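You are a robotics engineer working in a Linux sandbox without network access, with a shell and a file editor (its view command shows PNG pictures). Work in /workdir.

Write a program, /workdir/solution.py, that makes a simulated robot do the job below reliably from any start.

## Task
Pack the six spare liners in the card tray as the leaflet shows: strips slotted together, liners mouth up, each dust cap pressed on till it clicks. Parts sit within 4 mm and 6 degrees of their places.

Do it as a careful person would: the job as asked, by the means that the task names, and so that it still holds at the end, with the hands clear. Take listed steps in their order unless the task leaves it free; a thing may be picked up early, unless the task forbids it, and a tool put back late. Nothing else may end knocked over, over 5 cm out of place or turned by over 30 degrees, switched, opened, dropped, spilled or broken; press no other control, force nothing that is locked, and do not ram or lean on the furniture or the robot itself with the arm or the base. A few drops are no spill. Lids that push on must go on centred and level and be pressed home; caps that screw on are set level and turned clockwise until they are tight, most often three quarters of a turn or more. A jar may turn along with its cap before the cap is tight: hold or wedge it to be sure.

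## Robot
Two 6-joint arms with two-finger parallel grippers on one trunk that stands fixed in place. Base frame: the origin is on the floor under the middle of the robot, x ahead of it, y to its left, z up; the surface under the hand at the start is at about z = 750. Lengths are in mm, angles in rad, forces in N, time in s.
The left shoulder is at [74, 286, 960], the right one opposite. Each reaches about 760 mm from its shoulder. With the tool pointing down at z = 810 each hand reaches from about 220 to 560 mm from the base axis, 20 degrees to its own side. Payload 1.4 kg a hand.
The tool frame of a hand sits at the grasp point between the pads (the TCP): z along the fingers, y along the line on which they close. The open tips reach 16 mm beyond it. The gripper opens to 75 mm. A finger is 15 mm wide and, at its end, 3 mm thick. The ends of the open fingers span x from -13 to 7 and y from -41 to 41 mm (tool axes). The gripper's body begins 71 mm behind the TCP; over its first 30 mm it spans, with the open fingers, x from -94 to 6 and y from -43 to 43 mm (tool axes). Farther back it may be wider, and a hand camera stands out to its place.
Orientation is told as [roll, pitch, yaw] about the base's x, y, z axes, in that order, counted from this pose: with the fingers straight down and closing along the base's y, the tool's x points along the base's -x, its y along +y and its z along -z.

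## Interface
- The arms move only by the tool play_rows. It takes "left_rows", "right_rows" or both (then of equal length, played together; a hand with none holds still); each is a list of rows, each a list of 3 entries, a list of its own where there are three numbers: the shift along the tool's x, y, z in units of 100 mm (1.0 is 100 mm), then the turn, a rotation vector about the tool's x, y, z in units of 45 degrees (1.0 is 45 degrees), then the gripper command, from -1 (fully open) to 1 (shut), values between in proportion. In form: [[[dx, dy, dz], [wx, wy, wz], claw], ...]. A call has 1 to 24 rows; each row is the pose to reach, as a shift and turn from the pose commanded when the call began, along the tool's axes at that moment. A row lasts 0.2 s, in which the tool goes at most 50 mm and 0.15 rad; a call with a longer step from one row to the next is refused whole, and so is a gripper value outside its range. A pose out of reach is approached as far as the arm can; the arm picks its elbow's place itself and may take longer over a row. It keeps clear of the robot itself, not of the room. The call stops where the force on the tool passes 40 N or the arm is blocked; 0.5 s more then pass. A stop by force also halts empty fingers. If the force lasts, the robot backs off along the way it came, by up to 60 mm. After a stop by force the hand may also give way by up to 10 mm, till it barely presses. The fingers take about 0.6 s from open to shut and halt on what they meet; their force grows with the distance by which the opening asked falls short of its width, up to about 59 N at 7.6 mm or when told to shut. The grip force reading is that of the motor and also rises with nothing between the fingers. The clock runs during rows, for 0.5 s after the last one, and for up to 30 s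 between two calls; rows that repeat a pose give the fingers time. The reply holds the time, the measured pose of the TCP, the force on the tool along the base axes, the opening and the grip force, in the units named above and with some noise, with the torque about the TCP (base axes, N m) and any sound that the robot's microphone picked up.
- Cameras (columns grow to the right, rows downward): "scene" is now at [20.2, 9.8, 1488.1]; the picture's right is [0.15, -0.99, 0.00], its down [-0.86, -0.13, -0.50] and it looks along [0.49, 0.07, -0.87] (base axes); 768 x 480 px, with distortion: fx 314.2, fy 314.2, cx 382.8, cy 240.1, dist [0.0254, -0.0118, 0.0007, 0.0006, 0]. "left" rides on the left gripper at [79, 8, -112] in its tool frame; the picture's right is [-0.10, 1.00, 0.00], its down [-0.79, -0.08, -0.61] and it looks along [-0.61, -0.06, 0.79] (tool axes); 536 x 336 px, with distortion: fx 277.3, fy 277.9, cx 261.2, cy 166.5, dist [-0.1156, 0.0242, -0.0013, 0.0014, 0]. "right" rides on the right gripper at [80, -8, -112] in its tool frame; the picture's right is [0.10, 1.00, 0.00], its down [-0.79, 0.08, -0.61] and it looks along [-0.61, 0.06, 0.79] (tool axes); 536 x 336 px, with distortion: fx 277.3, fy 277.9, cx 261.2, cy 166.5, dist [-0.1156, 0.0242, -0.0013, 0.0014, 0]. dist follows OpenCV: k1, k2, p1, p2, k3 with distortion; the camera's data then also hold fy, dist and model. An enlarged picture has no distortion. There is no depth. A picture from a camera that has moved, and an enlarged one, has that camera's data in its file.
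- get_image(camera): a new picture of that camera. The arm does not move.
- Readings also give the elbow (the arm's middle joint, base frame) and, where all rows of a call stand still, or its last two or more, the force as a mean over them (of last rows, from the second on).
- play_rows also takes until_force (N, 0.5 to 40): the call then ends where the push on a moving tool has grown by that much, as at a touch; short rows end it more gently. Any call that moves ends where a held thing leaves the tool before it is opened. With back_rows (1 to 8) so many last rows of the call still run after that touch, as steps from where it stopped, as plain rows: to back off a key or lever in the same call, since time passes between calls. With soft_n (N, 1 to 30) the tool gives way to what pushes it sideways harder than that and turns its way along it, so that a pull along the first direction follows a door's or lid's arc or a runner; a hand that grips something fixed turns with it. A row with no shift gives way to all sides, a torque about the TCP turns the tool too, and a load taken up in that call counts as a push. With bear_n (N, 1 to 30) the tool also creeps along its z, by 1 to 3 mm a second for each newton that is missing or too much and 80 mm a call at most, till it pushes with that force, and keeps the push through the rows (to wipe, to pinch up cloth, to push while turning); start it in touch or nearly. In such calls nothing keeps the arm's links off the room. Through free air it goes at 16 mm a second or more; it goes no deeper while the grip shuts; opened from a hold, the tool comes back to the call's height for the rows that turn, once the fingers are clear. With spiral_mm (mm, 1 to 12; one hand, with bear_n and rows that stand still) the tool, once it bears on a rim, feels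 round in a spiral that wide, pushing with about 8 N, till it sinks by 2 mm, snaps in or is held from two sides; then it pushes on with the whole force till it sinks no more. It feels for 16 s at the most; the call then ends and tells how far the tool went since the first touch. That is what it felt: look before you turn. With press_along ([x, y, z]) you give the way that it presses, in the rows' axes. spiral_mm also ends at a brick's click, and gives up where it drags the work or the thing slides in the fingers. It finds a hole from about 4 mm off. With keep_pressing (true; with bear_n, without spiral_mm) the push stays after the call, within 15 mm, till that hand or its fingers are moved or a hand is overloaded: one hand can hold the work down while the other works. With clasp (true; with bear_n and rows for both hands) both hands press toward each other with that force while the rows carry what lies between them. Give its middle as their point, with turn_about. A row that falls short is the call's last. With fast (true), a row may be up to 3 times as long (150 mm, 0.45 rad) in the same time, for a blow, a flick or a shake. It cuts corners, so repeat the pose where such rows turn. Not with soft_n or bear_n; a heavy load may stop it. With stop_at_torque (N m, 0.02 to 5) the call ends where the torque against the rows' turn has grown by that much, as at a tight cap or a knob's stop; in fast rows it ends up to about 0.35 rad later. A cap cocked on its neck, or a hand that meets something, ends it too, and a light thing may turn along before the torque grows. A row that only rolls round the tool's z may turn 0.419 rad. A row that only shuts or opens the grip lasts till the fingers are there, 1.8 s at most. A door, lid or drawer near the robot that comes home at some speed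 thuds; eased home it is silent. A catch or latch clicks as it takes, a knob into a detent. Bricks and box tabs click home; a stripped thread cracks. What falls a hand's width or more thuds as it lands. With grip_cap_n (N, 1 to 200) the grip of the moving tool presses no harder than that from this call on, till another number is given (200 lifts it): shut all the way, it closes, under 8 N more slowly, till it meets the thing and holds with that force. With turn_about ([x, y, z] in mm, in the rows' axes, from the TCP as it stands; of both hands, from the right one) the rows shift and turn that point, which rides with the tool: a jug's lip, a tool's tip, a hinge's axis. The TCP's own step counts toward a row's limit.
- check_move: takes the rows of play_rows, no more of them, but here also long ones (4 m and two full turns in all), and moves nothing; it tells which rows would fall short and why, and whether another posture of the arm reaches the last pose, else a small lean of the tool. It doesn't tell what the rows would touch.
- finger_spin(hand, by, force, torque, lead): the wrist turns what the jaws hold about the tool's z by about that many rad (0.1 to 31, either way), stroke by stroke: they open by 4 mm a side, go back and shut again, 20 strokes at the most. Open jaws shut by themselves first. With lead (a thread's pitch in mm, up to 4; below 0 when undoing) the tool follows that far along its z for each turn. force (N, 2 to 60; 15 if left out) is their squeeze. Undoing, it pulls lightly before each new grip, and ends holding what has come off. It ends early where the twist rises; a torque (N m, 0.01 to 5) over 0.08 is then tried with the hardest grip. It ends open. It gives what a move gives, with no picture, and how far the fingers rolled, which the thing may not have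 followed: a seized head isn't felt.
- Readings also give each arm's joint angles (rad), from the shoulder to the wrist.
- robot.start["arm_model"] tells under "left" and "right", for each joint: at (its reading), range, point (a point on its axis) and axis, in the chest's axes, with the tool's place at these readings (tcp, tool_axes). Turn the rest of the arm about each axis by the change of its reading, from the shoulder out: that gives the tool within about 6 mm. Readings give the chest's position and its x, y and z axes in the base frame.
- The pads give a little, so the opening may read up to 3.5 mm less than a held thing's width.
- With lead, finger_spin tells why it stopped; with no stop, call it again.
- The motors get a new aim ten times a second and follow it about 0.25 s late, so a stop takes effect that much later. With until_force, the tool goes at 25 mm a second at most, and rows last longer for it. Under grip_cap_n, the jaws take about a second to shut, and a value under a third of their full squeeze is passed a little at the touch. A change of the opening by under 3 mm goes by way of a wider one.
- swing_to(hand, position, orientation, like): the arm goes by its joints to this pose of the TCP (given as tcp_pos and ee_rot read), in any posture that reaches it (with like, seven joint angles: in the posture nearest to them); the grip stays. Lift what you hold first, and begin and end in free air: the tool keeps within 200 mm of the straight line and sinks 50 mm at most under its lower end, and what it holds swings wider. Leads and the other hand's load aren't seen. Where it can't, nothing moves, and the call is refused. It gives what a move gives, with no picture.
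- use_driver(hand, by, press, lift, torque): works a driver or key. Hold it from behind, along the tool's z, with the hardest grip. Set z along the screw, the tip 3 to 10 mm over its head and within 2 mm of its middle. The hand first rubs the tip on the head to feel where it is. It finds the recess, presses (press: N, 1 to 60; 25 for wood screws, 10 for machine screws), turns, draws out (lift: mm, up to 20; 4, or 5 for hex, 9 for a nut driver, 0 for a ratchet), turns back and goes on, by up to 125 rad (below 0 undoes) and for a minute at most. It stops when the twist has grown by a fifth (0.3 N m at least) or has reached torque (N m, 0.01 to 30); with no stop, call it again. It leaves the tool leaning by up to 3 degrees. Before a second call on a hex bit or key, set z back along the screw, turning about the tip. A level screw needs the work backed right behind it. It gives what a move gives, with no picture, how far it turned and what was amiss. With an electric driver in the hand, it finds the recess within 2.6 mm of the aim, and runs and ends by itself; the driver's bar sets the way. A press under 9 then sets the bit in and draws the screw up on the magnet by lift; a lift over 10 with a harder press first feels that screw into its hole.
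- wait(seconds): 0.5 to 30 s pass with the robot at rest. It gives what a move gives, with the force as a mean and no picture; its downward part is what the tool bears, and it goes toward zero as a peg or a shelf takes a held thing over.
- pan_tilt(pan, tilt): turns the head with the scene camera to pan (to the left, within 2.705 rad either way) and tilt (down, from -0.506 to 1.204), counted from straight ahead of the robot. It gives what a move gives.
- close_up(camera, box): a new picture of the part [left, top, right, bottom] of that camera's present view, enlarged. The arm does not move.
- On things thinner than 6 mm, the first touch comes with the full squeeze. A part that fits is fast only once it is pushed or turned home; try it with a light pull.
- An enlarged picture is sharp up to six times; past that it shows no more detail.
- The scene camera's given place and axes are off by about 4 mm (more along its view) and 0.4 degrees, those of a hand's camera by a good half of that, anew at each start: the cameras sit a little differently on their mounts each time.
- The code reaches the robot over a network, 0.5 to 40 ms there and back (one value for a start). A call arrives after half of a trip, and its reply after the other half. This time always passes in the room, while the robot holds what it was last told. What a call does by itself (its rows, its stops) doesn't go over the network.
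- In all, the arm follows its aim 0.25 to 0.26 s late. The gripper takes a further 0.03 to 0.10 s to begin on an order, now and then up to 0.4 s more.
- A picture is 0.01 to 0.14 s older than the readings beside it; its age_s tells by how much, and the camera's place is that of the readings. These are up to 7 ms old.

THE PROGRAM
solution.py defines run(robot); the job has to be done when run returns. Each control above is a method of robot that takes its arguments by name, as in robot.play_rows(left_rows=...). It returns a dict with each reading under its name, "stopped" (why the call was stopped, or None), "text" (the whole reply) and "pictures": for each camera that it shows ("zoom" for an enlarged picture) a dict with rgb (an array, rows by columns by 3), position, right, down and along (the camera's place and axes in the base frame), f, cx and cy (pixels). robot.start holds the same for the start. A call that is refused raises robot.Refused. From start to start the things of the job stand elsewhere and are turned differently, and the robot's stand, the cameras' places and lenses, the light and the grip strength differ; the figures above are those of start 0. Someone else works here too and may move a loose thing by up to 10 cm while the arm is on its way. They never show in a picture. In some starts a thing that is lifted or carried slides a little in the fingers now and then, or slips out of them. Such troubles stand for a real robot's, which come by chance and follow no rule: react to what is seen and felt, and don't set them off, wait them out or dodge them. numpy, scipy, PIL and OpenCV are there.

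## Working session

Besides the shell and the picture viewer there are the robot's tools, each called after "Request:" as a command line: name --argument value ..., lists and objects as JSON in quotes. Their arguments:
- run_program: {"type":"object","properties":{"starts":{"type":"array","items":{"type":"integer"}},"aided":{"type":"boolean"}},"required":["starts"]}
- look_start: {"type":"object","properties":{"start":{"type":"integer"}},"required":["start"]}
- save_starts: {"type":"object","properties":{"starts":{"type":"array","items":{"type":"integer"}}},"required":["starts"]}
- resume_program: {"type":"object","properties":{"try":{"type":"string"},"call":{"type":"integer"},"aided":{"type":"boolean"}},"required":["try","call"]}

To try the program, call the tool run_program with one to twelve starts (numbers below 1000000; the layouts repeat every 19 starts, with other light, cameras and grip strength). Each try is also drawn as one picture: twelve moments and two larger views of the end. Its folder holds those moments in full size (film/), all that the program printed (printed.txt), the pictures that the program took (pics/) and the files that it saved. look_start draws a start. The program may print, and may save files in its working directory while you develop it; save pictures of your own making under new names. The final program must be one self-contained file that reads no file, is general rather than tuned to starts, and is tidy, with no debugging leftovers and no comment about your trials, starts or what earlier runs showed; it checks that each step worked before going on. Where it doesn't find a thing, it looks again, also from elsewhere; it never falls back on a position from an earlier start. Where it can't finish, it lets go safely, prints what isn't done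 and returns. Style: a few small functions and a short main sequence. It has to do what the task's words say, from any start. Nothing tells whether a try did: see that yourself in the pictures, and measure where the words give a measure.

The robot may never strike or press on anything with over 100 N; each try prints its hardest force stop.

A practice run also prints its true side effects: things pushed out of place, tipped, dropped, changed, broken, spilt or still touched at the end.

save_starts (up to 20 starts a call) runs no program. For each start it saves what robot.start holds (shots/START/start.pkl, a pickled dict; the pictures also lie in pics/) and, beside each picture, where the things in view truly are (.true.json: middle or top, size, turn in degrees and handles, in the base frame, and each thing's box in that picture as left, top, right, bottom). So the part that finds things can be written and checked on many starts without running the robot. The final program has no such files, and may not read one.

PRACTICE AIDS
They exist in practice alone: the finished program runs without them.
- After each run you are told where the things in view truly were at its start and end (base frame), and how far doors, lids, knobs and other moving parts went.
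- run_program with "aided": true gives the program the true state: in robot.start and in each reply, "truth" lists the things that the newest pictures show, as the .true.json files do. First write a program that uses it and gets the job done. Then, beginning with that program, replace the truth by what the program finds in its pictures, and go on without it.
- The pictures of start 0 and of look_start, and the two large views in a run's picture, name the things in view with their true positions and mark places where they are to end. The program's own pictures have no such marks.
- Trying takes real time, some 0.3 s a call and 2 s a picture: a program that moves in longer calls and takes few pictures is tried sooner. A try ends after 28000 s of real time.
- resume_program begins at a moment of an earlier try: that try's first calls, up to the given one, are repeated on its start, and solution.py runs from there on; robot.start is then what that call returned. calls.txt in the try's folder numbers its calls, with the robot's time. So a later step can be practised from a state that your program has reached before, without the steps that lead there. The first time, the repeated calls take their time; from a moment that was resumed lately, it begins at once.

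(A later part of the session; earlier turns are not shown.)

```bash
cd /workdir && cat src/g_cell.py
```

```text
# ---------------------------------------------------------------- the workplace

def note(*a, **k):
    pass


# Where the parts belong, in the tray's frame and in the leaflet's order.
CELLS = [shift(x * CELL, y * CELL / 2, CARD) for x in (-1, 0, 1) for y in (-1, 1)]
SEATS = {"long strip": [shift(0, 0, CARD)],
         "short strip": [shift(x * CELL / 2, 0, CARD) @ turn(Z, 90 * DEG) for x in (1, -1)],
         "liner": CELLS,
         "cap": [at @ shift(0, 0, LINER_HEIGHT - CAP_DEPTH) for at in CELLS]}
BOTH_WAYS = turn(Z, np.array([0, np.pi]))
WORK_AREA = np.array([(200, 680, 0), (280, 680, 125), (820, 680, 125), (190, -560, 0), (800, -450, 0)]) + BENCH * Z


class Cell:
    """The robot and what it knows of the things on the bench."""

    def __init__(self, robot):
        self.robot = robot
        self.arms = [Arm(robot, "left"), Arm(robot, "right")]
        self.head = self.tray = self.tray_home = self.holder = self.rack = None
        self.fixed = [Thing("trunk", shift(0, 0, BENCH)), Thing("clutter", shift(800, -560, BENCH))]
        self.loose, self.packed = [], []       # packed things have their pose in the tray's frame

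    @property
    def contents(self):
        return [Thing(thing.kind, self.tray.pose @ thing.pose) for thing in self.packed]

    def things(self, but=None):
        return [thing for thing in self.fixed + self.loose + [self.tray] + self.contents if thing is not but]

    def parts(self, kind):
        """The part of this kind that a hand holds, or else the loose ones."""
        held = [arm.held for arm in self.arms if arm.held and arm.held.kind == kind]
        return held or [thing for thing in self.loose if thing.kind == kind]

    def free_seats(self, kind):
        return [seat for seat in SEATS[kind] if not any(np.allclose(thing.pose, seat) for thing in self.packed)]

    # ---- moving about

    def park(self, arm):
        if np.abs(arm.joints - arm.parked).max() > 0.15:
            arm.follow(plan_route(arm, arm.parked, self.things()))

    def travel(self, arm, joints):
        """Parks the other arm and takes this one to a posture, the last stretch after a fresh reading."""
        self.park(self.arms[arm is self.arms[0]])
        route = np.vstack([arm.joints, plan_route(arm, joints, self.things())])
        route = np.vstack([np.linspace(a, b, 30) for a, b in zip(route, route[1:])])
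        remaining = row_count(arm.frames(route[::-1])[-1], 1.0)[::-1]
        if remaining[0] > 120:
            arm.follow(route[remaining > 40])
            route = route[remaining <= 40]
        arm.follow(route, 20)

    # ---- looking with the head

    def head_view(self, picture):
        """A view from the head, blind where the arms are."""
        view = View(picture, self.head.pose)
        for arm in self.arms:
            centres, radii = arm_spheres(arm, arm.joints, arm.width)
            for pixel, size in zip(view.project(centres), (radii + 7) * view.focal[0] / length(centres - view.eye)):
                cv2.circle(view.blind, tuple(pixel.astype(int).tolist()), int(size), 1, -1)
        return view

    def enlarge(self, box):
        return self.robot.close_up(camera="scene", box=[float(edge) for edge in box])["pictures"]["zoom"]

    def head_look(self, points):
        return self.head_view(self.enlarge(self.head.box_around(points)))

    def overview(self):
        """The whole bench, joined from six enlarged pictures."""
        full = np.array(self.head.rgb.shape[1::-1])
        pixels = np.clip(self.head.project(WORK_AREA), 1, full - 1)
        size = full * (np.ptp(pixels, axis=0) / full / [3, 2]).max() * 1.06
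        low, high = np.minimum(pixels.min(0), full - size - 1), np.maximum(pixels.max(0) - size, 0)
        corners = np.stack(grid(np.linspace(low[0], high[0], 3), (low[1], high[1])), -1)
        return mosaic([self.enlarge(np.r_[corner, corner + size]) for corner in corners])

    def first_survey(self):
        """Swings the arms aside and finds everything."""
        for arm in self.arms:
            arm.follow([np.r_[arm.joints[0], arm.parked[1:]], arm.parked])
        self.robot.pan_tilt(pan=0.12, tilt=0.95)
        picture = self.robot.get_image(camera="scene")["pictures"]["scene"]
        self.head = View(picture, camera_pose(picture))
        overview = self.overview()
        rough = find_fixture(self.head_view(overview), "tray")
        height = Fit(self.head_look(rough.hull(20)), rough, spread(8, 8, 10, 0.3, 0.3, 2)).pose[2, 3]
        self.head = View(picture, shift(0, 0, BENCH - height) @ self.head.pose)
        view = self.head_view(overview)
        self.tray, self.holder, self.rack, leaflet = (find_fixture(view, kind) for kind in ("tray", "holder", "rack", "leaflet"))
        self.fixed += [self.holder, self.rack, leaflet]
        self.tray_home = self.tray.pose
        self.loose = [Thing(kind, self.holder.pose @ slot) for kind, slot in HOLDER_SLOTS]
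        self.take_stock(view)

    def survey(self):
        """Parks the arms and finds the loose things anew."""
        for arm in self.arms:
            self.park(arm)
        view = self.head_view(self.overview())
        if not self.track_tray(view):
            self.tray.pose = self.tray_home = nearest_turn(find_fixture(view, "tray").pose, self.tray.pose)
        self.take_stock(view)

    def track_tray(self, view=None):
        """Follows a small shift of the tray; False if the head doesn't see it there."""
        view = view or self.head_look(self.tray.hull(30))
        others = self.things(but=self.tray) + [arm.load for arm in self.arms if arm.held]
        fit = widening_fit(view, self.tray, spread(5, 5, 0.3, 0.15, 0.15, 2.5), others)
        note("headtray", view, fit, self.tray, others)
        if fit.support < 0.6 or fit.count < 50:
            return False
        self.tray.pose = levelled(fit.pose, BENCH)
        return True

    def take_stock(self, view):
        """Finds the liners and caps, and keeps in mind those that are now hidden."""
        before, self.loose = self.loose, [thing for thing in self.loose if thing.kind in STRIP_LENGTH]
        for liner in find_upright_liners(view, self.things()):
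            lip = view.project(carry(liner.pose, LINER_HEIGHT * Z))
            raised = view.on_plane(lip, BENCH + PLATE + LINER_HEIGHT) - LINER_HEIGHT * Z
            if length(carry(self.rack.pose, RINGS + PLATE * Z) - raised).min() < 20:
                liner.pose = shift(raised)
            if length(origin(self.tray.pose @ np.array(CELLS)) - raised).min() > 35:
                self.loose.append(liner)
            self.packed += [Thing("liner", seat) for seat in self.free_seats("liner") if length(origin(self.tray.pose @ seat) - raised) < 12]
        self.loose += find_caps(view, self.things())
        self.loose += find_fallen_liners(view, self.things(), self.missing("liner"))
        hidden = view.covered(self.things(), 8)
        for thing in before:
            unseen = all(length(origin(other.pose - thing.pose)) > 30 for other in self.loose if other.kind == thing.kind)
            if self.missing(thing.kind) > 0 and unseen and sample(hidden, view.project(thing.hull(0).mean(0))):
                self.loose.append(thing)
        note("stock", view, self)

    def missing(self, kind):
        known = self.loose + self.packed + [arm.held for arm in self.arms if arm.held]
        return len(SEATS[kind]) - sum(thing.kind == kind for thing in known)

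    # ---- looking with the hands

    def calibrate(self, arm):
        """Learns the errors of an arm's readings from views of the tray."""
        for joints in viewpoints(arm, carry(self.tray.pose, 40 * Z), self.things(), 7):
            self.travel(arm, joints)
            view = arm.look()
            fit = widening_fit(view, self.tray, 2 * arm.doubt(view, self.tray.pose), self.things(but=self.tray))
            note("cal", view, fit, self.tray)
            if fit.support > 0.8 and fit.count > 100:
                arm.learn(view, fit, self.tray.pose)
        if len(arm.sightings) < 4:
            raise Trouble(f"the {arm.side} hand's camera did not find the tray")

    def see_tray(self, arm):
        """The tray's pose as this hand now sees it."""
        view, others = arm.look(), self.things(but=self.tray) + ([arm.load] if arm.held else [])
        fit = widening_fit(view, self.tray, 2 * arm.doubt(view, self.tray.pose) + spread(3, 3, 1, 0.2, 0.2, 1.5), others)
        note("tray", view, fit, self.tray, others)
        if fit.support < 0.65 or fit.count < 40:
            raise Trouble("the tray is not where it was")
        self.tray.pose = levelled(fit.pose, BENCH)
        return fit.pose

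    def see(self, arm, thing):
        """A thing's pose as this hand now sees it."""
        if thing is self.tray:
            return self.see_tray(arm)
        view = arm.look(None if thing.kind in STRIP_LENGTH else thing.hull(25))
        play = spread(5, 5, 1, 0.5, 0.1, 0.5) if tilt(thing.pose) < 10 * DEG else spread(2, 2, 2, 2, 0.5, 0)
        covariance, others = arm.doubt(view, thing.pose) + play, self.things(but=thing)
        fit = Fit(view.yellowness(), thing, covariance, others, cap_silhouette) if thing.kind == "cap" else Fit(view, thing, covariance, others)
        note("see", view, fit, thing, self.things(but=thing))
        if fit.support < 0.5 or fit.count < 20:
            raise Trouble(f"a {thing.kind} is not where it was")
        return fit.pose

    def study(self, arm, liner):
        """Settles how a fallen liner lies, from several views of the hand."""
        middle, views = liner.hull(0).mean(0), []
        for joints in viewpoints(arm, middle, self.things(), 3):
            self.travel(arm, joints)
            views.append(arm.look(liner.hull(50)))
        if views:
            pose, score = fit_fallen_liner(views, self.things(but=liner), middle)
            note("study", views, pose, score)
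            if score < 0.6:
                raise Trouble("a fallen liner is not where it was")
            liner.pose = pose


def nearest_turn(pose, like):
    """The pose or its half turn, whichever is nearer to another."""
    return pose @ BOTH_WAYS[int(pose[:3, 0] @ like[:3, 0] < 0)]


# ---------------------------------------------------------------- choosing what to carry where

REGRIP = 2.0       # the cost of setting a thing down on the way


def stances(kind, pose):
    """All poses in which a part looks the same as in this one."""
    return pose @ (BOTH_WAYS if kind in STRIP_LENGTH else turn(Z, SPINS))


def direct_carry(cell, thing, place, others):
    arms = [arm for arm in cell.arms if arm.held is thing] or cell.arms
    return cheapest(plan_carry(arm, thing, others, stances(thing.kind, place)) for arm in arms)


def free_spots(others, radius, count):
    """Places on the bench that are well apart and have the most room around them, at least this radius."""
    spots = np.stack(grid(np.arange(270, 540, 20), np.arange(-330, 540, 20), [BENCH]), -1)
    room = np.min([thing.distance(spots + 10 * Z) for thing in others], 0)
    order = np.argsort(length(spots[:, :2] - [370, 100]) / 8 - np.minimum(room, radius + 60))
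    spots, chosen = spots[order[room[order] > radius]], []
    while len(spots) and len(chosen) < count:
        chosen.append(spots[0])
        spots = spots[length(spots - spots[0]) > 85]
    return chosen


def filled_tray(cell):
    """The tray and its liners as they will stand when the caps' turn comes."""
    return [Thing("tray", cell.tray_home)] + [Thing("liner", cell.tray_home @ seat) for seat in CELLS]


def staged_carry(cell, thing, place, later=()):
    """The cheapest way to set a thing down on the bench where it can be gripped better, also once the later things are there."""
    arms = [arm for arm in cell.arms if arm.held is thing] or cell.arms
    others, stops = [*cell.things(but=thing), *later], []
    for spot in free_spots(others, 50, 7):
        onward = direct_carry(cell, Thing(thing.kind, shift(spot)), place, others).cost
        stops += [(pose, REGRIP + onward) for pose in stances(thing.kind, shift(spot))]
    for spot, bearing in itertools.product(free_spots(others, 80, 4) if thing.kind == "liner" else [], SPINS[::2]):
        lying = Thing("liner", resting(spot[0], spot[1], bearing, np.pi / 2))
        grips = usable_grips(cell.arms[int(spot[1] < 0)], lying, others)
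        stops.append((lying.pose, 2 * REGRIP + grips.cost[grips.holding[:, 2, 2] < -0.5].min(initial=np.inf)))
    poses, costs = (np.array([stop[i] for stop in stops if stop[1] < np.inf]) for i in (0, 1))
    return cheapest(plan_carry(arm, thing, cell.things(but=thing), poses, costs) for arm in arms)


def choose_carry(cell, things, place):
    """The carry that best brings one of the things toward a place. Far liners go first, while the hand has room to lean."""
    def urgency(plan):
        return plan.cost - (origin(plan.thing.pose)[0] / 200 if plan.thing and plan.thing.kind == "liner" else 0)

    best = min((direct_carry(cell, thing, place, cell.things(but=thing)) for thing in things), key=urgency)
    if best.cost > REGRIP + 1 and things[0].kind not in STRIP_LENGTH:
        for thing in sorted(things, key=lambda thing: origin(thing.pose)[0]):
            staged = staged_carry(cell, thing, place)
            if staged.cost < np.inf:
                return cheapest([best, staged])
    return best


def pick_cost(cell, thing, others):
    return min(usable_grips(arm, thing, others).cost.min(initial=np.inf) for arm in cell.arms)


def plan_slide(cell, cap):
    """The cheapest way to sweep a cap, with the flat of the shut fingers, to where it is easy to grip."""
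    slope, lean, face = grid(np.arange(0, 61, 10) * DEG, np.arange(-65, 66, 5) * DEG, (-90 * DEG, 90 * DEG))
    turned = turn(Y, slope) @ turn(X, lean) @ turn(Z, face) @ DOWN
    beyond = np.minimum((6 * np.abs(turned[:, 2, 0]) - 10) / turned[:, 2, 2], 11)
    touches = shift(-CAP_RADIUS - 3 - 3 * slope, 0, 13) @ turned @ shift(0, 0, beyond - 15)
    others, back, plans = cell.things(but=cap), shift(0, 0, -HANDLING["cap"].back), []
    for bearing, distance in itertools.product(SPINS, (40, 75, 110)):
        ahead = carry(turn(Z, bearing), X)
        goal = shift(distance * ahead) @ cap.pose
        onward = pick_cost(cell, Thing("cap", goal), others) if slides_freely(cap, goal, others) else np.inf
        for arm in cell.arms if onward < np.inf else []:
            way = shift(np.outer([-10, distance / 2, distance], ahead) + origin(cap.pose))[:, None] @ turn(Z, bearing) @ touches
            cost = onward + distance / 300 + slope ** 2 + lean ** 2 / 2 + awkwardness(arm, [*way, way[0] @ back, way[2] @ back], others, 0, 18)
            plans.append(Carry(cost.min(), arm, cap, inverse(cap.pose) @ way[0, cost.argmin()], None, goal))
    return cheapest(plans)


def plan_drag(cell, goal):
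    """The cheapest way to slide the tray to a pose."""
    plans, way = [], HANDLING["tray"]
    for arm in cell.arms:
        grips = usable_grips(arm, cell.tray, cell.things(but=cell.tray))
        for grip, cost in zip(grips.closing[:60], grips.cost):
            stages = np.vstack([between(cell.tray.pose, goal, np.linspace(0.2, 1, 5)) @ grip, [goal @ grip @ shift(0, 0, -way.back)]])
            cost += awkwardness(arm, stages[:, None], cell.fixed + cell.loose, way.release, 20)[0]
            plans.append(Carry(cost, arm, cell.tray, grip, grip, goal))
    return cheapest(plans)


def drag_away_from(cell, cap, enough):
    """A drag of the tray that gives enough room to grip a cap, if it needs more."""
    goals = [shift(carry(turn(Z, bearing), distance * X)) @ cell.tray.pose for distance in (40, 70) for bearing in SPINS[::2]]
    for goal in [cell.tray.pose] + goals:
        if slides_freely(cell.tray, goal, cell.fixed + cell.loose) and pick_cost(cell, cap, cell.fixed + [Thing("tray", goal)]) < enough:
            return NO_CARRY if goal is cell.tray.pose else plan_drag(cell, goal)
    return NO_CARRY


def drag_for_strips(cell):
    """A drag of the tray to where the strips are much easier to put in, if there is one."""
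    x, y, yaw = grid(np.arange(-120, 41, 20), np.arange(-140, 61, 20), np.arange(-60, 61, 12) * DEG)
    goals = shift(x, y, 0) @ cell.tray.pose @ turn(Z, yaw)
    effort = np.hypot(x, y) / 200 + np.abs(yaw) / 2
    arm = cell.arms[int(cell.holder.pose[1, 3] < 0)]
    jobs = [(strip, seat) for kind in STRIP_LENGTH for strip in cell.parts(kind) for seat in cell.free_seats(kind)]
    reach = np.zeros(len(goals))
    for strip, seat in jobs:
        grips = usable_grips(arm, strip, cell.things(but=strip))
        tools = (goals @ seat)[:, None, None] @ BOTH_WAYS[:, None] @ grips.holding[:40]
        joints = arm.joints_for(np.array([tools, shift(0, 0, HANDLING[strip.kind].drop) @ tools]), 0.06)
        reach += (strain(joints).max(0) + grips.cost[:40]).min((1, 2), initial=50) / len(SEATS[strip.kind])
    least = effort + 1.3 * (effort > 0) + 2 * reach
    best = NO_CARRY
    for i in itertools.islice((i for i in np.argsort(least) if slides_freely(cell.tray, goals[i], cell.fixed + cell.loose)), 60):
        if least[i] > best.cost - 0.2:
            break
        cost = least[i] - reach[i]
        for strip, seat in jobs:
            others = [thing for thing in cell.fixed + cell.loose if thing is not strip] + [Thing("tray", goals[i])]
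            cost += plan_carry(arm, strip, others, goals[i] @ seat @ BOTH_WAYS).cost / len(SEATS[strip.kind])
        if cost < best.cost:
            plan = plan_drag(cell, goals[i]) if effort[i] else Carry(0)
            best = cheapest([best, plan._replace(cost=cost + plan.cost / 2)])
    return best
```

```bash
cd /workdir && cat src/h_handling.py src/i_strips.py src/j_main.py
```

```text
# ---------------------------------------------------------------- picking up and letting go

def approach(cell, plan, opening):
    """Goes to a thing, looks at it once more and brings the fingers in. Returns the pose aimed at."""
    arm, back = plan.arm, HANDLING[plan.thing.kind].back
    arm.opening = OPEN if opening else 0
    cell.travel(arm, arm.reach(plan.thing.pose @ plan.closing @ shift(0, 0, -back)))
    aim = cell.see(arm, plan.thing) @ plan.closing
    arm.opening = opening
    for distance, stride in ((0.7 * back, 20), (0.4 * back, 8), (7, 6), (0, 3)):
        arm.line_to(aim @ shift(0, 0, -distance), stride)
    arm.settle(aim, 2.0, 3)
    return aim


def shut_on(arm, kind, aim, force=200):
    """Shuts the fingers on a thing. Returns how far the hand was off its aim."""
    miss = nudge(as_step(inverse(aim) @ arm.pose) * [1, 0, 1, 0, 1, 0])
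    arm.grip(0, force)
    note("gripped", arm.width, as_step(inverse(aim) @ arm.pose)[:3])
    if not HANDLING[kind].width * 0.85 - 2 < arm.width < HANDLING[kind].width + 9:
        raise Trouble(f"the fingers did not close on the {kind}")
    return miss


def pick_up(cell, plan):
    arm, way = plan.arm, HANDLING[plan.thing.kind]
    askew = plan.closing[:3, 1] @ plan.holding[:3, 1] < np.cos(5 * DEG)
    miss = shut_on(arm, plan.thing.kind, approach(cell, plan, way.opening), 3 if askew else 200)
    arm.held = Thing(plan.thing.kind, inverse(plan.holding @ miss))
    cell.loose.remove(plan.thing)
    lifted = shift(0, 0, way.lift + 5) @ arm.pose
    for _ in range(3):
        arm.line_to(lifted, 5, touching=True)
        note("lifted", arm.width, origin(arm.pose - lifted), arm.force)
        if origin(lifted - arm.pose)[2] < 9:
            break
    if origin(lifted - arm.pose)[2] > 20:
        cell.loose.append(plan.thing)
        let_go(arm, way.opening, way.back)
        raise Trouble(f"the {plan.thing.kind} does not come up")
    arm.grip(0)
    if not still_holds(arm):
        raise Trouble(f"the {plan.thing.kind} slipped out of the fingers")


def still_holds(arm):
    return arm.held is not None and arm.width > HANDLING[arm.held.kind].width * 0.85 - 2


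def seen_grip(arm, view):
    """The tool's pose in the frame of the liner or cap that it holds, as its camera sees it."""
    load = arm.load
    across = np.outer(*[inverse(arm.held.pose)[:3, 1]] * 2)
    slides = spread(1, 1, 1, 0.3, 0.3, 0) + np.kron(np.diag([9, 0]), np.eye(3) - across) + np.kron(np.diag([0, (4 * DEG) ** 2]), across)
    fit = widening_fit(view, load, transfer(slides, shift(0, 0, 0.6 * PROFILES[load.kind][-1, 0])), enough=0.6 if load.kind == "liner" else 0.85)
    note("held", view, fit, load)
    if not still_holds(arm) or fit.support < 0.5:
        raise Trouble(f"the {load.kind} does not sit in the fingers as it did")
    if length(origin(fit.pose - load.pose)) > 10:
        arm.held.pose = inverse(view.tool) @ fit.pose
    return inverse(fit.pose) @ view.tool


def let_go(arm, opening, back):
    """Takes the strain out of the arm, opens the fingers and draws them back."""
    arm.held = None
    arm.press(0 * Z, 0)
    arm.grip(opening)
    arm.line_to(arm.pose @ shift(0, 0, -back), 9)


def lower(arm, tools):
    """Goes down through tool poses, the first of them in free air. False if what it holds is stopped on the way."""
    arm.line_to(tools[0], 8, touching=True)
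    arm.settle(tools[0], 2.0)
    for tool in tools[1:]:
        arm.line_to(tool, 4, touching=True)
        note("down", origin(arm.pose - tool), arm.force)
        if origin(arm.pose - tool)[2] > 13:
            return False
    return True


def set_down(cell, arm, place):
    """Sets what the hand holds on the bench."""
    kind, way = arm.held.kind, HANDLING[arm.held.kind]
    cell.travel(arm, arm.reach(shift(0, 0, 40) @ place @ inverse(arm.held.pose)))
    seen_grip(arm, arm.look(arm.load.hull(12)))
    lower(arm, shift(0, 0, [12, -4]) @ place @ inverse(arm.held.pose))
    arm.press(origin(arm.held.pose), 2)
    cell.loose.append(Thing(kind, place))
    let_go(arm, way.opening, way.back)


def drag_tray(cell, plan):
    arm, way = plan.arm, HANDLING["tray"]
    note("PLAN", plan)
    if not arm:
        return
    shut_on(arm, "tray", approach(cell, plan, way.opening))
    grip = inverse(cell.tray.pose) @ arm.pose
    try:
        for stride in (7, 3):
            arm.line_to(plan.place @ grip, stride, touching=True)
    finally:
        cell.tray.pose = levelled(arm.pose @ inverse(grip), BENCH)
    let_go(arm, way.release, way.back)
    cell.see_tray(arm)


def slide_cap(cell, plan):
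    arm, move = plan.arm, origin(plan.place - plan.thing.pose)
    end = shift(move + 10 * unit(move)) @ approach(cell, plan, 0)
    arm.line_to(end, 5, touching=True)
    note("slid", origin(arm.pose - end), arm.force)
    plan.thing.pose = plan.place
    arm.line_to(shift(-6 * unit(move)) @ end @ shift(0, 0, -HANDLING["cap"].back), 7)
    cell.survey()


# ---------------------------------------------------------------- the liners and their caps

def put_liner(cell, arm, seat):
    """Lowers a liner a little clear of the strips' edges, and then along their faces past the tray's rim."""
    outward = np.sign(origin(seat).round()) * [1, 1, 0]
    way = shift(np.outer([2, 2, -2, -2, 0, 0], outward) + np.outer([74, 57, 56, 36, 10, -4], Z)) @ seat
    cell.travel(arm, arm.reach(cell.tray.pose @ shift(0, 0, HANDLING["liner"].drop) @ seat @ inverse(arm.held.pose)))
    for trust, offset in ((0.2, 0), (1, 0), (0.8, 6), (0.8, -6)):
        if not cell.track_tray():
            raise Trouble("the tray is not where it was")
        seen = seen_grip(arm, arm.look(arm.load.hull(12)))
        grip = shift(offset * unit(seen[:3, 0] * [1, 1, 0])) @ between(inverse(arm.held.pose), seen, trust)
        if lower(arm, cell.tray.pose @ way @ grip):
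            return
        arm.line_to(cell.tray.pose @ shift(0, 0, HANDLING["liner"].drop) @ seat @ grip, 6, touching=True)
    raise Trouble("the liner does not go down into its cell")


def see_lip(cell, arm, seat):
    """Holds the cap a little beyond its liner, so that the hand's camera sees both. Returns the cap's place and the grip."""
    place = cell.tray.pose @ seat
    tool = place @ inverse(arm.held.pose)
    beyond = unit(origin(place - tool @ arm.mount) * [1, 1, 0])
    cell.travel(arm, arm.reach(shift(14 * beyond + 44 * Z) @ tool))
    view = arm.look(np.vstack([arm.load.hull(6), Thing("cap", place).hull(12)]))
    liner = Thing("liner", place @ shift(0, 0, CAP_DEPTH - LINER_HEIGHT))
    fit = widening_fit(view, liner, arm.doubt(view, liner.pose) + spread(4, 4, 1.5, 0.5, 0.5, 0), [arm.load], lip_outline)
    note("lip", view, fit, liner, [arm.load])
    if fit.support < 0.65 or fit.count < 25:
        raise Trouble("a liner's lip is not in sight")
    return shift(carry(fit.pose, LINER_HEIGHT * Z) - carry(liner.pose, LINER_HEIGHT * Z)) @ place, seen_grip(arm, view)


def cap_at(grip, offset, height, slant):
    """The tool's pose in the frame of a cap's place, when the cap is off along the tool's x, above the lip and slanted."""
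    ahead = unit(grip[:3, 0] * [1, 1, 0])
    return shift(offset * ahead + (CAP_DEPTH + height) * Z) @ turn(np.cross(Z, ahead), slant * DEG) @ grip


def put_cap(cell, arm, seat):
    """Draws one side of the cap's rim against the lip, which centres it, then levels the cap and presses till it clicks."""
    arm.clicked = False
    for aside in (0, 0, 1.5, -1.5):
        place, grip = see_lip(cell, arm, seat)
        grip = grip @ shift(0, aside, 0)
        arm.line_to(place @ cap_at(grip, 4, 12, 10), 8)
        arm.settle(place @ cap_at(grip, 4, 7, 10), 1.3)
        for stage, stride in (((4, -1.5, 10), 2), ((-4, -3, 10), 1), ((0, -4, 0), 4), ((0, -CAP_DEPTH, 0), 2)):
            arm.line_to(place @ cap_at(grip, *stage), stride, touching=True)
            note("stage", stage, origin(inverse(place) @ arm.load.pose), arm.clicked)
        for force in (5, 10):
            if arm.clicked or origin(arm.load.pose - place)[2] < 6:
                arm.press(origin(arm.held.pose), force)
                note("press", force, origin(inverse(place) @ arm.load.pose), arm.clicked)
            if arm.clicked:
                return
        arm.line_to(place @ cap_at(grip, 0, 22, 0), 6, touching=True)
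    raise Trouble("a cap does not click on")


# ---------------------------------------------------------------- the strips

RIM = TRAY_HEIGHT - CARD       # how far a strip sinks from the tray's rim to its floor


def show_strip(cell, arm, place):
    """Holds the strip above the tray with its face to the head, and inspects it."""
    yaw, rise = grid(np.arange(-80, 81, 10) * DEG, (95, 110, 130))
    poses = cell.tray.pose @ place @ shift(0, 0, rise) @ turn(Z, yaw)
    joints = arm.joints_for(poses @ inverse(arm.held.pose), 0.04)
    scores = np.where(clearance(arm, joints, cell.things(), arm.width, arm.held) > 12, -0.15 * np.abs(yaw) + np.minimum(rise, 110) / 100, -np.inf)
    for i in np.flatnonzero(scores > -np.inf):
        eye = carry(inverse(poses[i]), cell.head.eye)
        rays = unit(carry(poses[i], strip_outline(arm.held.kind, eye)[:, :3]) - cell.head.eye)
        centres, radii = arm_spheres(arm, joints[i], arm.width)
        free = (length(np.cross(rays[:, None], centres - cell.head.eye)) > radii + 7).all(1)
        scores[i] += free.mean() + 2 * min(abs(unit(eye)[1]), 0.35)
    if scores.max() == -np.inf:
        raise Trouble("there is no room to look at the strip")
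    cell.travel(arm, joints[scores.argmax()])
    if not inspect_strip(cell, arm):
        raise Trouble("the head does not see the strip over the tray")


def inspect_strip(cell, arm):
    """Learns how the strip sits in the fingers by way of the tray, which both the head and the hand see. False if it can't."""
    tray_near, strip = cell.see_tray(arm), arm.load
    view = cell.head_look(np.vstack([strip.hull(15), cell.tray.hull(10)]))
    tray_far = widening_fit(view, cell.tray, spread(3, 3, 1, 0.3, 0.3, 1), cell.things(but=cell.tray) + [strip])
    expected = Thing(strip.kind, tray_far.pose @ inverse(tray_near) @ strip.pose)
    slides = transfer(spread(4, 0.7, 4, 0.5, 4, 0.4), shift(origin(inverse(arm.held.pose))))
    strip_far = widening_fit(view, expected, slides, cell.things())
    note("far strip", view, strip_far, expected, cell.things())
    seen = min(tray_far.support, strip_far.support) > 0.6 and strip_far.count > 25
    if seen:
        arm.held.pose = arm.held.pose @ nudge(as_step(inverse(expected.pose) @ strip_far.pose) * [1, 0, 1, 0, 1, 0])
    return seen


def strip_at(arm, ahead, near_height, far_height):
    """The tool's pose over the grooves, from the heights of the strip's near corner (at +x) and its far one."""
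    pitch = (far_height - near_height) / (STRIP_LENGTH[arm.held.kind] - 6)
    return shift(ahead, 0, (near_height + far_height) / 2) @ turn(Y, pitch) @ inverse(arm.held.pose)


def rub_end(cell, arm, seat, end, stroke, then):
    """Rubs one bottom corner over the rim and moves on to a stance. Returns which of the corners have sunk."""
    half = STRIP_LENGTH[arm.held.kind] / 2 - 3
    corners = np.array([X, -X]) * half
    arm.rub(*carry(arm.held.pose, corners[[end, 1 - end]]), arm.load.pose[:3, 1] * stroke, 4)
    rim = cell.see_tray(arm) @ seat @ shift(0, 0, RIM)
    note("rubbed", *(carry(inverse(rim) @ arm.load.pose, corners) - corners).T)
    arm.line_to(rim @ strip_at(arm, *then), 2, touching=True)
    note("ends", end, *(carry(inverse(rim) @ arm.load.pose, corners) - corners).T)
    return carry(inverse(rim) @ arm.load.pose, corners)[:, 2] < (-8, -5.5)


def find_grooves(cell, arm, seat):
    """Gets first the near end into its groove and then, with that end drawn against the wall, the far one."""
    for ahead, stroke in ((0, 7), (-2, -8), (1.5, 9), (-3.5, -10)):
        rim = cell.see_tray(arm) @ seat @ shift(0, 0, RIM)
        arm.line_to(rim @ strip_at(arm, ahead, 9, 19), 6, touching=True)
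        arm.settle(rim @ strip_at(arm, ahead, 6, 16), 1.3)
        arm.line_to(rim @ strip_at(arm, ahead, 0, 10), 2, touching=True)
        sunk = rub_end(cell, arm, seat, 0, stroke, (3, -12, 0))
        for pull, way in ((3, -1), (6, 1)):
            if sunk[0] and not sunk[1]:
                if pull > 3:
                    arm.line_to(cell.see_tray(arm) @ seat @ shift(0, 0, RIM) @ strip_at(arm, pull, -12, 1), 2, touching=True)
                sunk = rub_end(cell, arm, seat, 1, way * stroke, (pull, -16, -12))
        if sunk.all():
            return
    raise Trouble(f"the {arm.held.kind} does not find its grooves")


def strip_height(arm, place):
    """How far the held strip's higher end is above a place."""
    return carry(inverse(place) @ arm.load.pose, np.array([X, -X]) * STRIP_LENGTH[arm.held.kind] / 2)[:, 2].max()


def sink_strip(cell, arm, seat):
    """Lowers the strip along its grooves. Where it seems to lag it may have slid in the fingers, so the head looks."""
    for height in (22, 5, -5, -6, -8):
        place = cell.see_tray(arm) @ seat
        arm.line_to(place @ shift(0, 0, height) @ inverse(arm.held.pose), 4, touching=True)
        note("down", height, strip_height(arm, place), arm.force)
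        if strip_height(arm, place) > height + 9:
            inspect_strip(cell, arm)
        if height < 0 and strip_height(arm, place) < 4.5:
            return
        if strip_height(arm, place) > height + 18:
            break
    raise Trouble(f"the {arm.held.kind} does not go down to the floor")


def strip_stages(tools):
    return [tools, tools @ shift(0, 0, -HANDLING["long strip"].back), shift(0, 0, HANDLING["long strip"].drop) @ tools]


def regrip_strip(cell, arm, seat):
    """Stands the strip on the bench between loose fingers, and shuts them where they hold it well for its seat."""
    now, grips, things = inverse(arm.held.pose), strip_grips(arm.held), cell.things()
    cost = grips.cost + awkwardness(arm, strip_stages(cell.tray.pose @ seat @ grips.closing), things, 20, 9)
    better = grips.closing[np.where(grips.closing[:, :3, 1] @ now[:3, 1] > np.cos(2 * DEG), cost, np.inf).argmin()]
    x, y, spin = grid(np.arange(250, 560, 30), np.arange(-480, 481, 30), SPINS)
    spots, spheres = shift(x, y, BENCH) @ turn(Z, spin), Thing(arm.held.kind, np.eye(4)).spheres()
    spots = spots[room_around(carry(spots, spheres[:, :3]), spheres[:, 3], things) > 20]
    cost = awkwardness(arm, [shift(0, 0, rise) @ spots @ grip for rise in (0, 40) for grip in (now, better)], things, 10, 35)
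    spot = spots[(cost + length(origin(spots - cell.tray.pose)) / 1000).argmin()]
    cell.travel(arm, arm.reach(shift(0, 0, 40) @ spot @ now))
    arm.line_to(shift(0, 0, 8) @ spot @ now, 8)
    arm.line_to(shift(0, 0, -5) @ spot @ now, 3, touching=True)
    note("stood", origin(spot), origin(inverse(spot) @ arm.load.pose), arm.force)
    spot, kind, arm.held = levelled(arm.load.pose, BENCH), arm.held.kind, None
    arm.grip(10)
    arm.line_to(spot @ better, 5)
    arm.settle(spot @ better, 2.0, 3)
    arm.held = Thing(kind, inverse(better @ shut_on(arm, kind, spot @ better)))
    arm.line_to(shift(0, 0, 40) @ spot @ better, 8)


def holds_well(cell, arm, seat):
    grip = inverse(arm.held.pose)
    cost = awkwardness(arm, strip_stages((cell.tray.pose @ seat @ grip)[None]), cell.things(), 20, 9)[0]
    return carry(grip, 15 * Z)[2] < STRIP_HEIGHT - 15 and cost < 4


def put_strip(cell, arm, seat):
    if arm.held.pose[0, 0] < 0:
        seat, arm.held.pose = seat @ BOTH_WAYS[1], arm.held.pose @ BOTH_WAYS[1]
    show_strip(cell, arm, seat)
    if not holds_well(cell, arm, seat):
        regrip_strip(cell, arm, seat)
        show_strip(cell, arm, seat)
    cell.travel(arm, arm.reach(cell.tray.pose @ seat @ shift(0, 0, 85) @ inverse(arm.held.pose)))
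    find_grooves(cell, arm, seat)
    sink_strip(cell, arm, seat)


# ---------------------------------------------------------------- the job

PUT = {"long strip": put_strip, "short strip": put_strip, "liner": put_liner, "cap": put_cap}


def fetch(cell, choose):
    """Picks up the thing of the chosen carry; a fallen liner is first studied and the choice made anew."""
    plan = choose(None)
    if plan.arm and plan.thing is not plan.arm.held and tilt(plan.thing.pose) > 10 * DEG:
        cell.study(plan.arm, plan.thing)
        plan = choose(plan.thing)
    if not plan.arm:
        raise Trouble("no arm can carry the next part")
    note("PLAN", plan)
    if plan.thing is not plan.arm.held:
        pick_up(cell, plan)
    return plan


def set_aside(cell, thing):
    place = cell.tray_home @ SEATS[thing.kind][0]
    later = filled_tray(cell) if thing.kind == "cap" else filled_tray(cell)[:1]
    plan = fetch(cell, lambda _: staged_carry(cell, thing, place, later))
    set_down(cell, plan.arm, plan.place)


def clear_tray(cell):
    """Stands up elsewhere any liner that leans on the tray."""
    for thing in [arm.held for arm in cell.arms if arm.held]:
        set_aside(cell, thing)
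    for liner in cell.parts("liner"):
        if tilt(liner.pose) > 10 * DEG and cell.tray.distance(liner.hull(0)).min() < 15:
            set_aside(cell, liner)


def uncover_caps(cell):
    """Moves into the open any cap that the filled tray would hem in, and first what is in the way of that."""
    clear_tray(cell)
    for cap in cell.parts("cap"):
        enough = pick_cost(cell, cap, cell.fixed) + 1.5
        if cap not in cell.loose or pick_cost(cell, cap, cell.fixed + filled_tray(cell)) <= enough:
            continue
        drag_tray(cell, drag_away_from(cell, cap, enough))
        for neighbour in sorted(cell.loose, key=lambda thing: thing.distance(origin(cap.pose)))[1:3]:
            without = [thing for thing in cell.things(but=cap) if thing is not neighbour]
            if pick_cost(cell, cap, cell.things(but=cap)) > max(enough, pick_cost(cell, cap, without) + 1):
                set_aside(cell, neighbour)
        if pick_cost(cell, cap, cell.things(but=cap)) < enough + 1:
            set_aside(cell, cap)


def draw_tray_near(cell):
    drag_tray(cell, drag_for_strips(cell))


def put_tray_back(cell):
    """Slides the tray back to about where it stood, if it is far off."""
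    step = as_step(inverse(cell.tray_home) @ cell.tray.pose)
    excess = max(length(step[:3]) / 28, abs(step[5]) / (16 * DEG))
    if excess > 1 and not any(arm.held for arm in cell.arms):
        drag_tray(cell, plan_drag(cell, between(cell.tray_home, cell.tray.pose, 0.3 / excess)))


def free_a_cap(cell):
    """Where all caps that are left are hard to grip, sweeps one out into the open."""
    for _ in range(3):
        caps = [cap for cap in cell.parts("cap") if cap in cell.loose]
        easiest = min((pick_cost(cell, cap, cell.things(but=cap)) for cap in caps), default=0)
        plan = cheapest(plan_slide(cell, cap) for cap in caps) if easiest > 2.2 else NO_CARRY
        if plan.cost >= easiest + 1:
            return
        note("PLAN", plan)
        slide_cap(cell, plan)


def pack(cell, kind):
    """Fills the seats of one kind of part, those far from the working arm first."""
    while cell.free_seats(kind):
        base = cell.arms[kind != "liner"].base
        seat = max(cell.free_seats(kind), key=lambda seat: length(origin(cell.tray.pose @ seat) - base))
        if not cell.parts(kind):
            raise Trouble(f"no further {kind} is in sight")
        if kind == "liner":
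            put_tray_back(cell)
        if kind == "cap":
            free_a_cap(cell)
        tray = cell.tray.pose
        plan = fetch(cell, lambda thing: choose_carry(cell, [thing] if thing else cell.parts(kind), tray @ seat))
        if length(origin(plan.place - tray @ seat)) > 1:
            set_down(cell, plan.arm, plan.place)
            continue
        PUT[kind](cell, plan.arm, inverse(tray) @ plan.place)
        cell.packed.append(Thing(kind, seat))
        let_go(plan.arm, HANDLING[kind].release, HANDLING[kind].back)
        note("DONE", cell, kind)


def get_clear(cell, arm):
    """Lifts a hand away from whatever it touches."""
    if not still_holds(arm) and arm.opening < OPEN:
        arm.held = None
        arm.grip(min(arm.width + 12, OPEN))
    for _ in range(5):
        if clearance(arm, arm.joints, cell.things(), arm.width, arm.held) > 15:
            break
        ways = [Z, Z - unit(origin(arm.pose) - arm.base)] + [-arm.pose[:3, 2]]
        poses = shift(30 * unit(np.array(ways if arm.held else ways[::-1]))) @ arm.pose
        for pose in poses[~np.isnan(arm.joints_for(poses)[:, 0])][:1]:
            arm.line_to(pose, 7, touching=True)


def persist(cell, step, *details):
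    """Does a step; after a setback it gets clear, looks anew and takes the step up again, as long as there is progress."""
    setbacks = collections.Counter()
    while True:
        try:
            if setbacks:
                for arm in cell.arms:
                    get_clear(cell, arm)
                cell.track_tray() if any(arm.held for arm in cell.arms) else cell.survey()
            return step(cell, *details)
        except (Trouble, cell.robot.Refused) as setback:
            note("SETBACK", setback)
            setbacks[len(cell.packed)] += 1
            if setbacks[len(cell.packed)] > 5:
                raise
            print(f"Setback: {setback}")


def run(robot):
    cell = Cell(robot)
    try:
        cell.first_survey()
        for arm in cell.arms:
            persist(cell, Cell.calibrate, arm)
        persist(cell, clear_tray)
        persist(cell, draw_tray_near)
        persist(cell, pack, "long strip")
        persist(cell, pack, "short strip")
        persist(cell, uncover_caps)
        persist(cell, pack, "liner")
        persist(cell, pack, "cap")
        for arm in cell.arms:
            cell.park(arm)
        print("The tray is packed.")
    except (Trouble, robot.Refused) as trouble:
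        print(f"Giving up: {trouble}")
```

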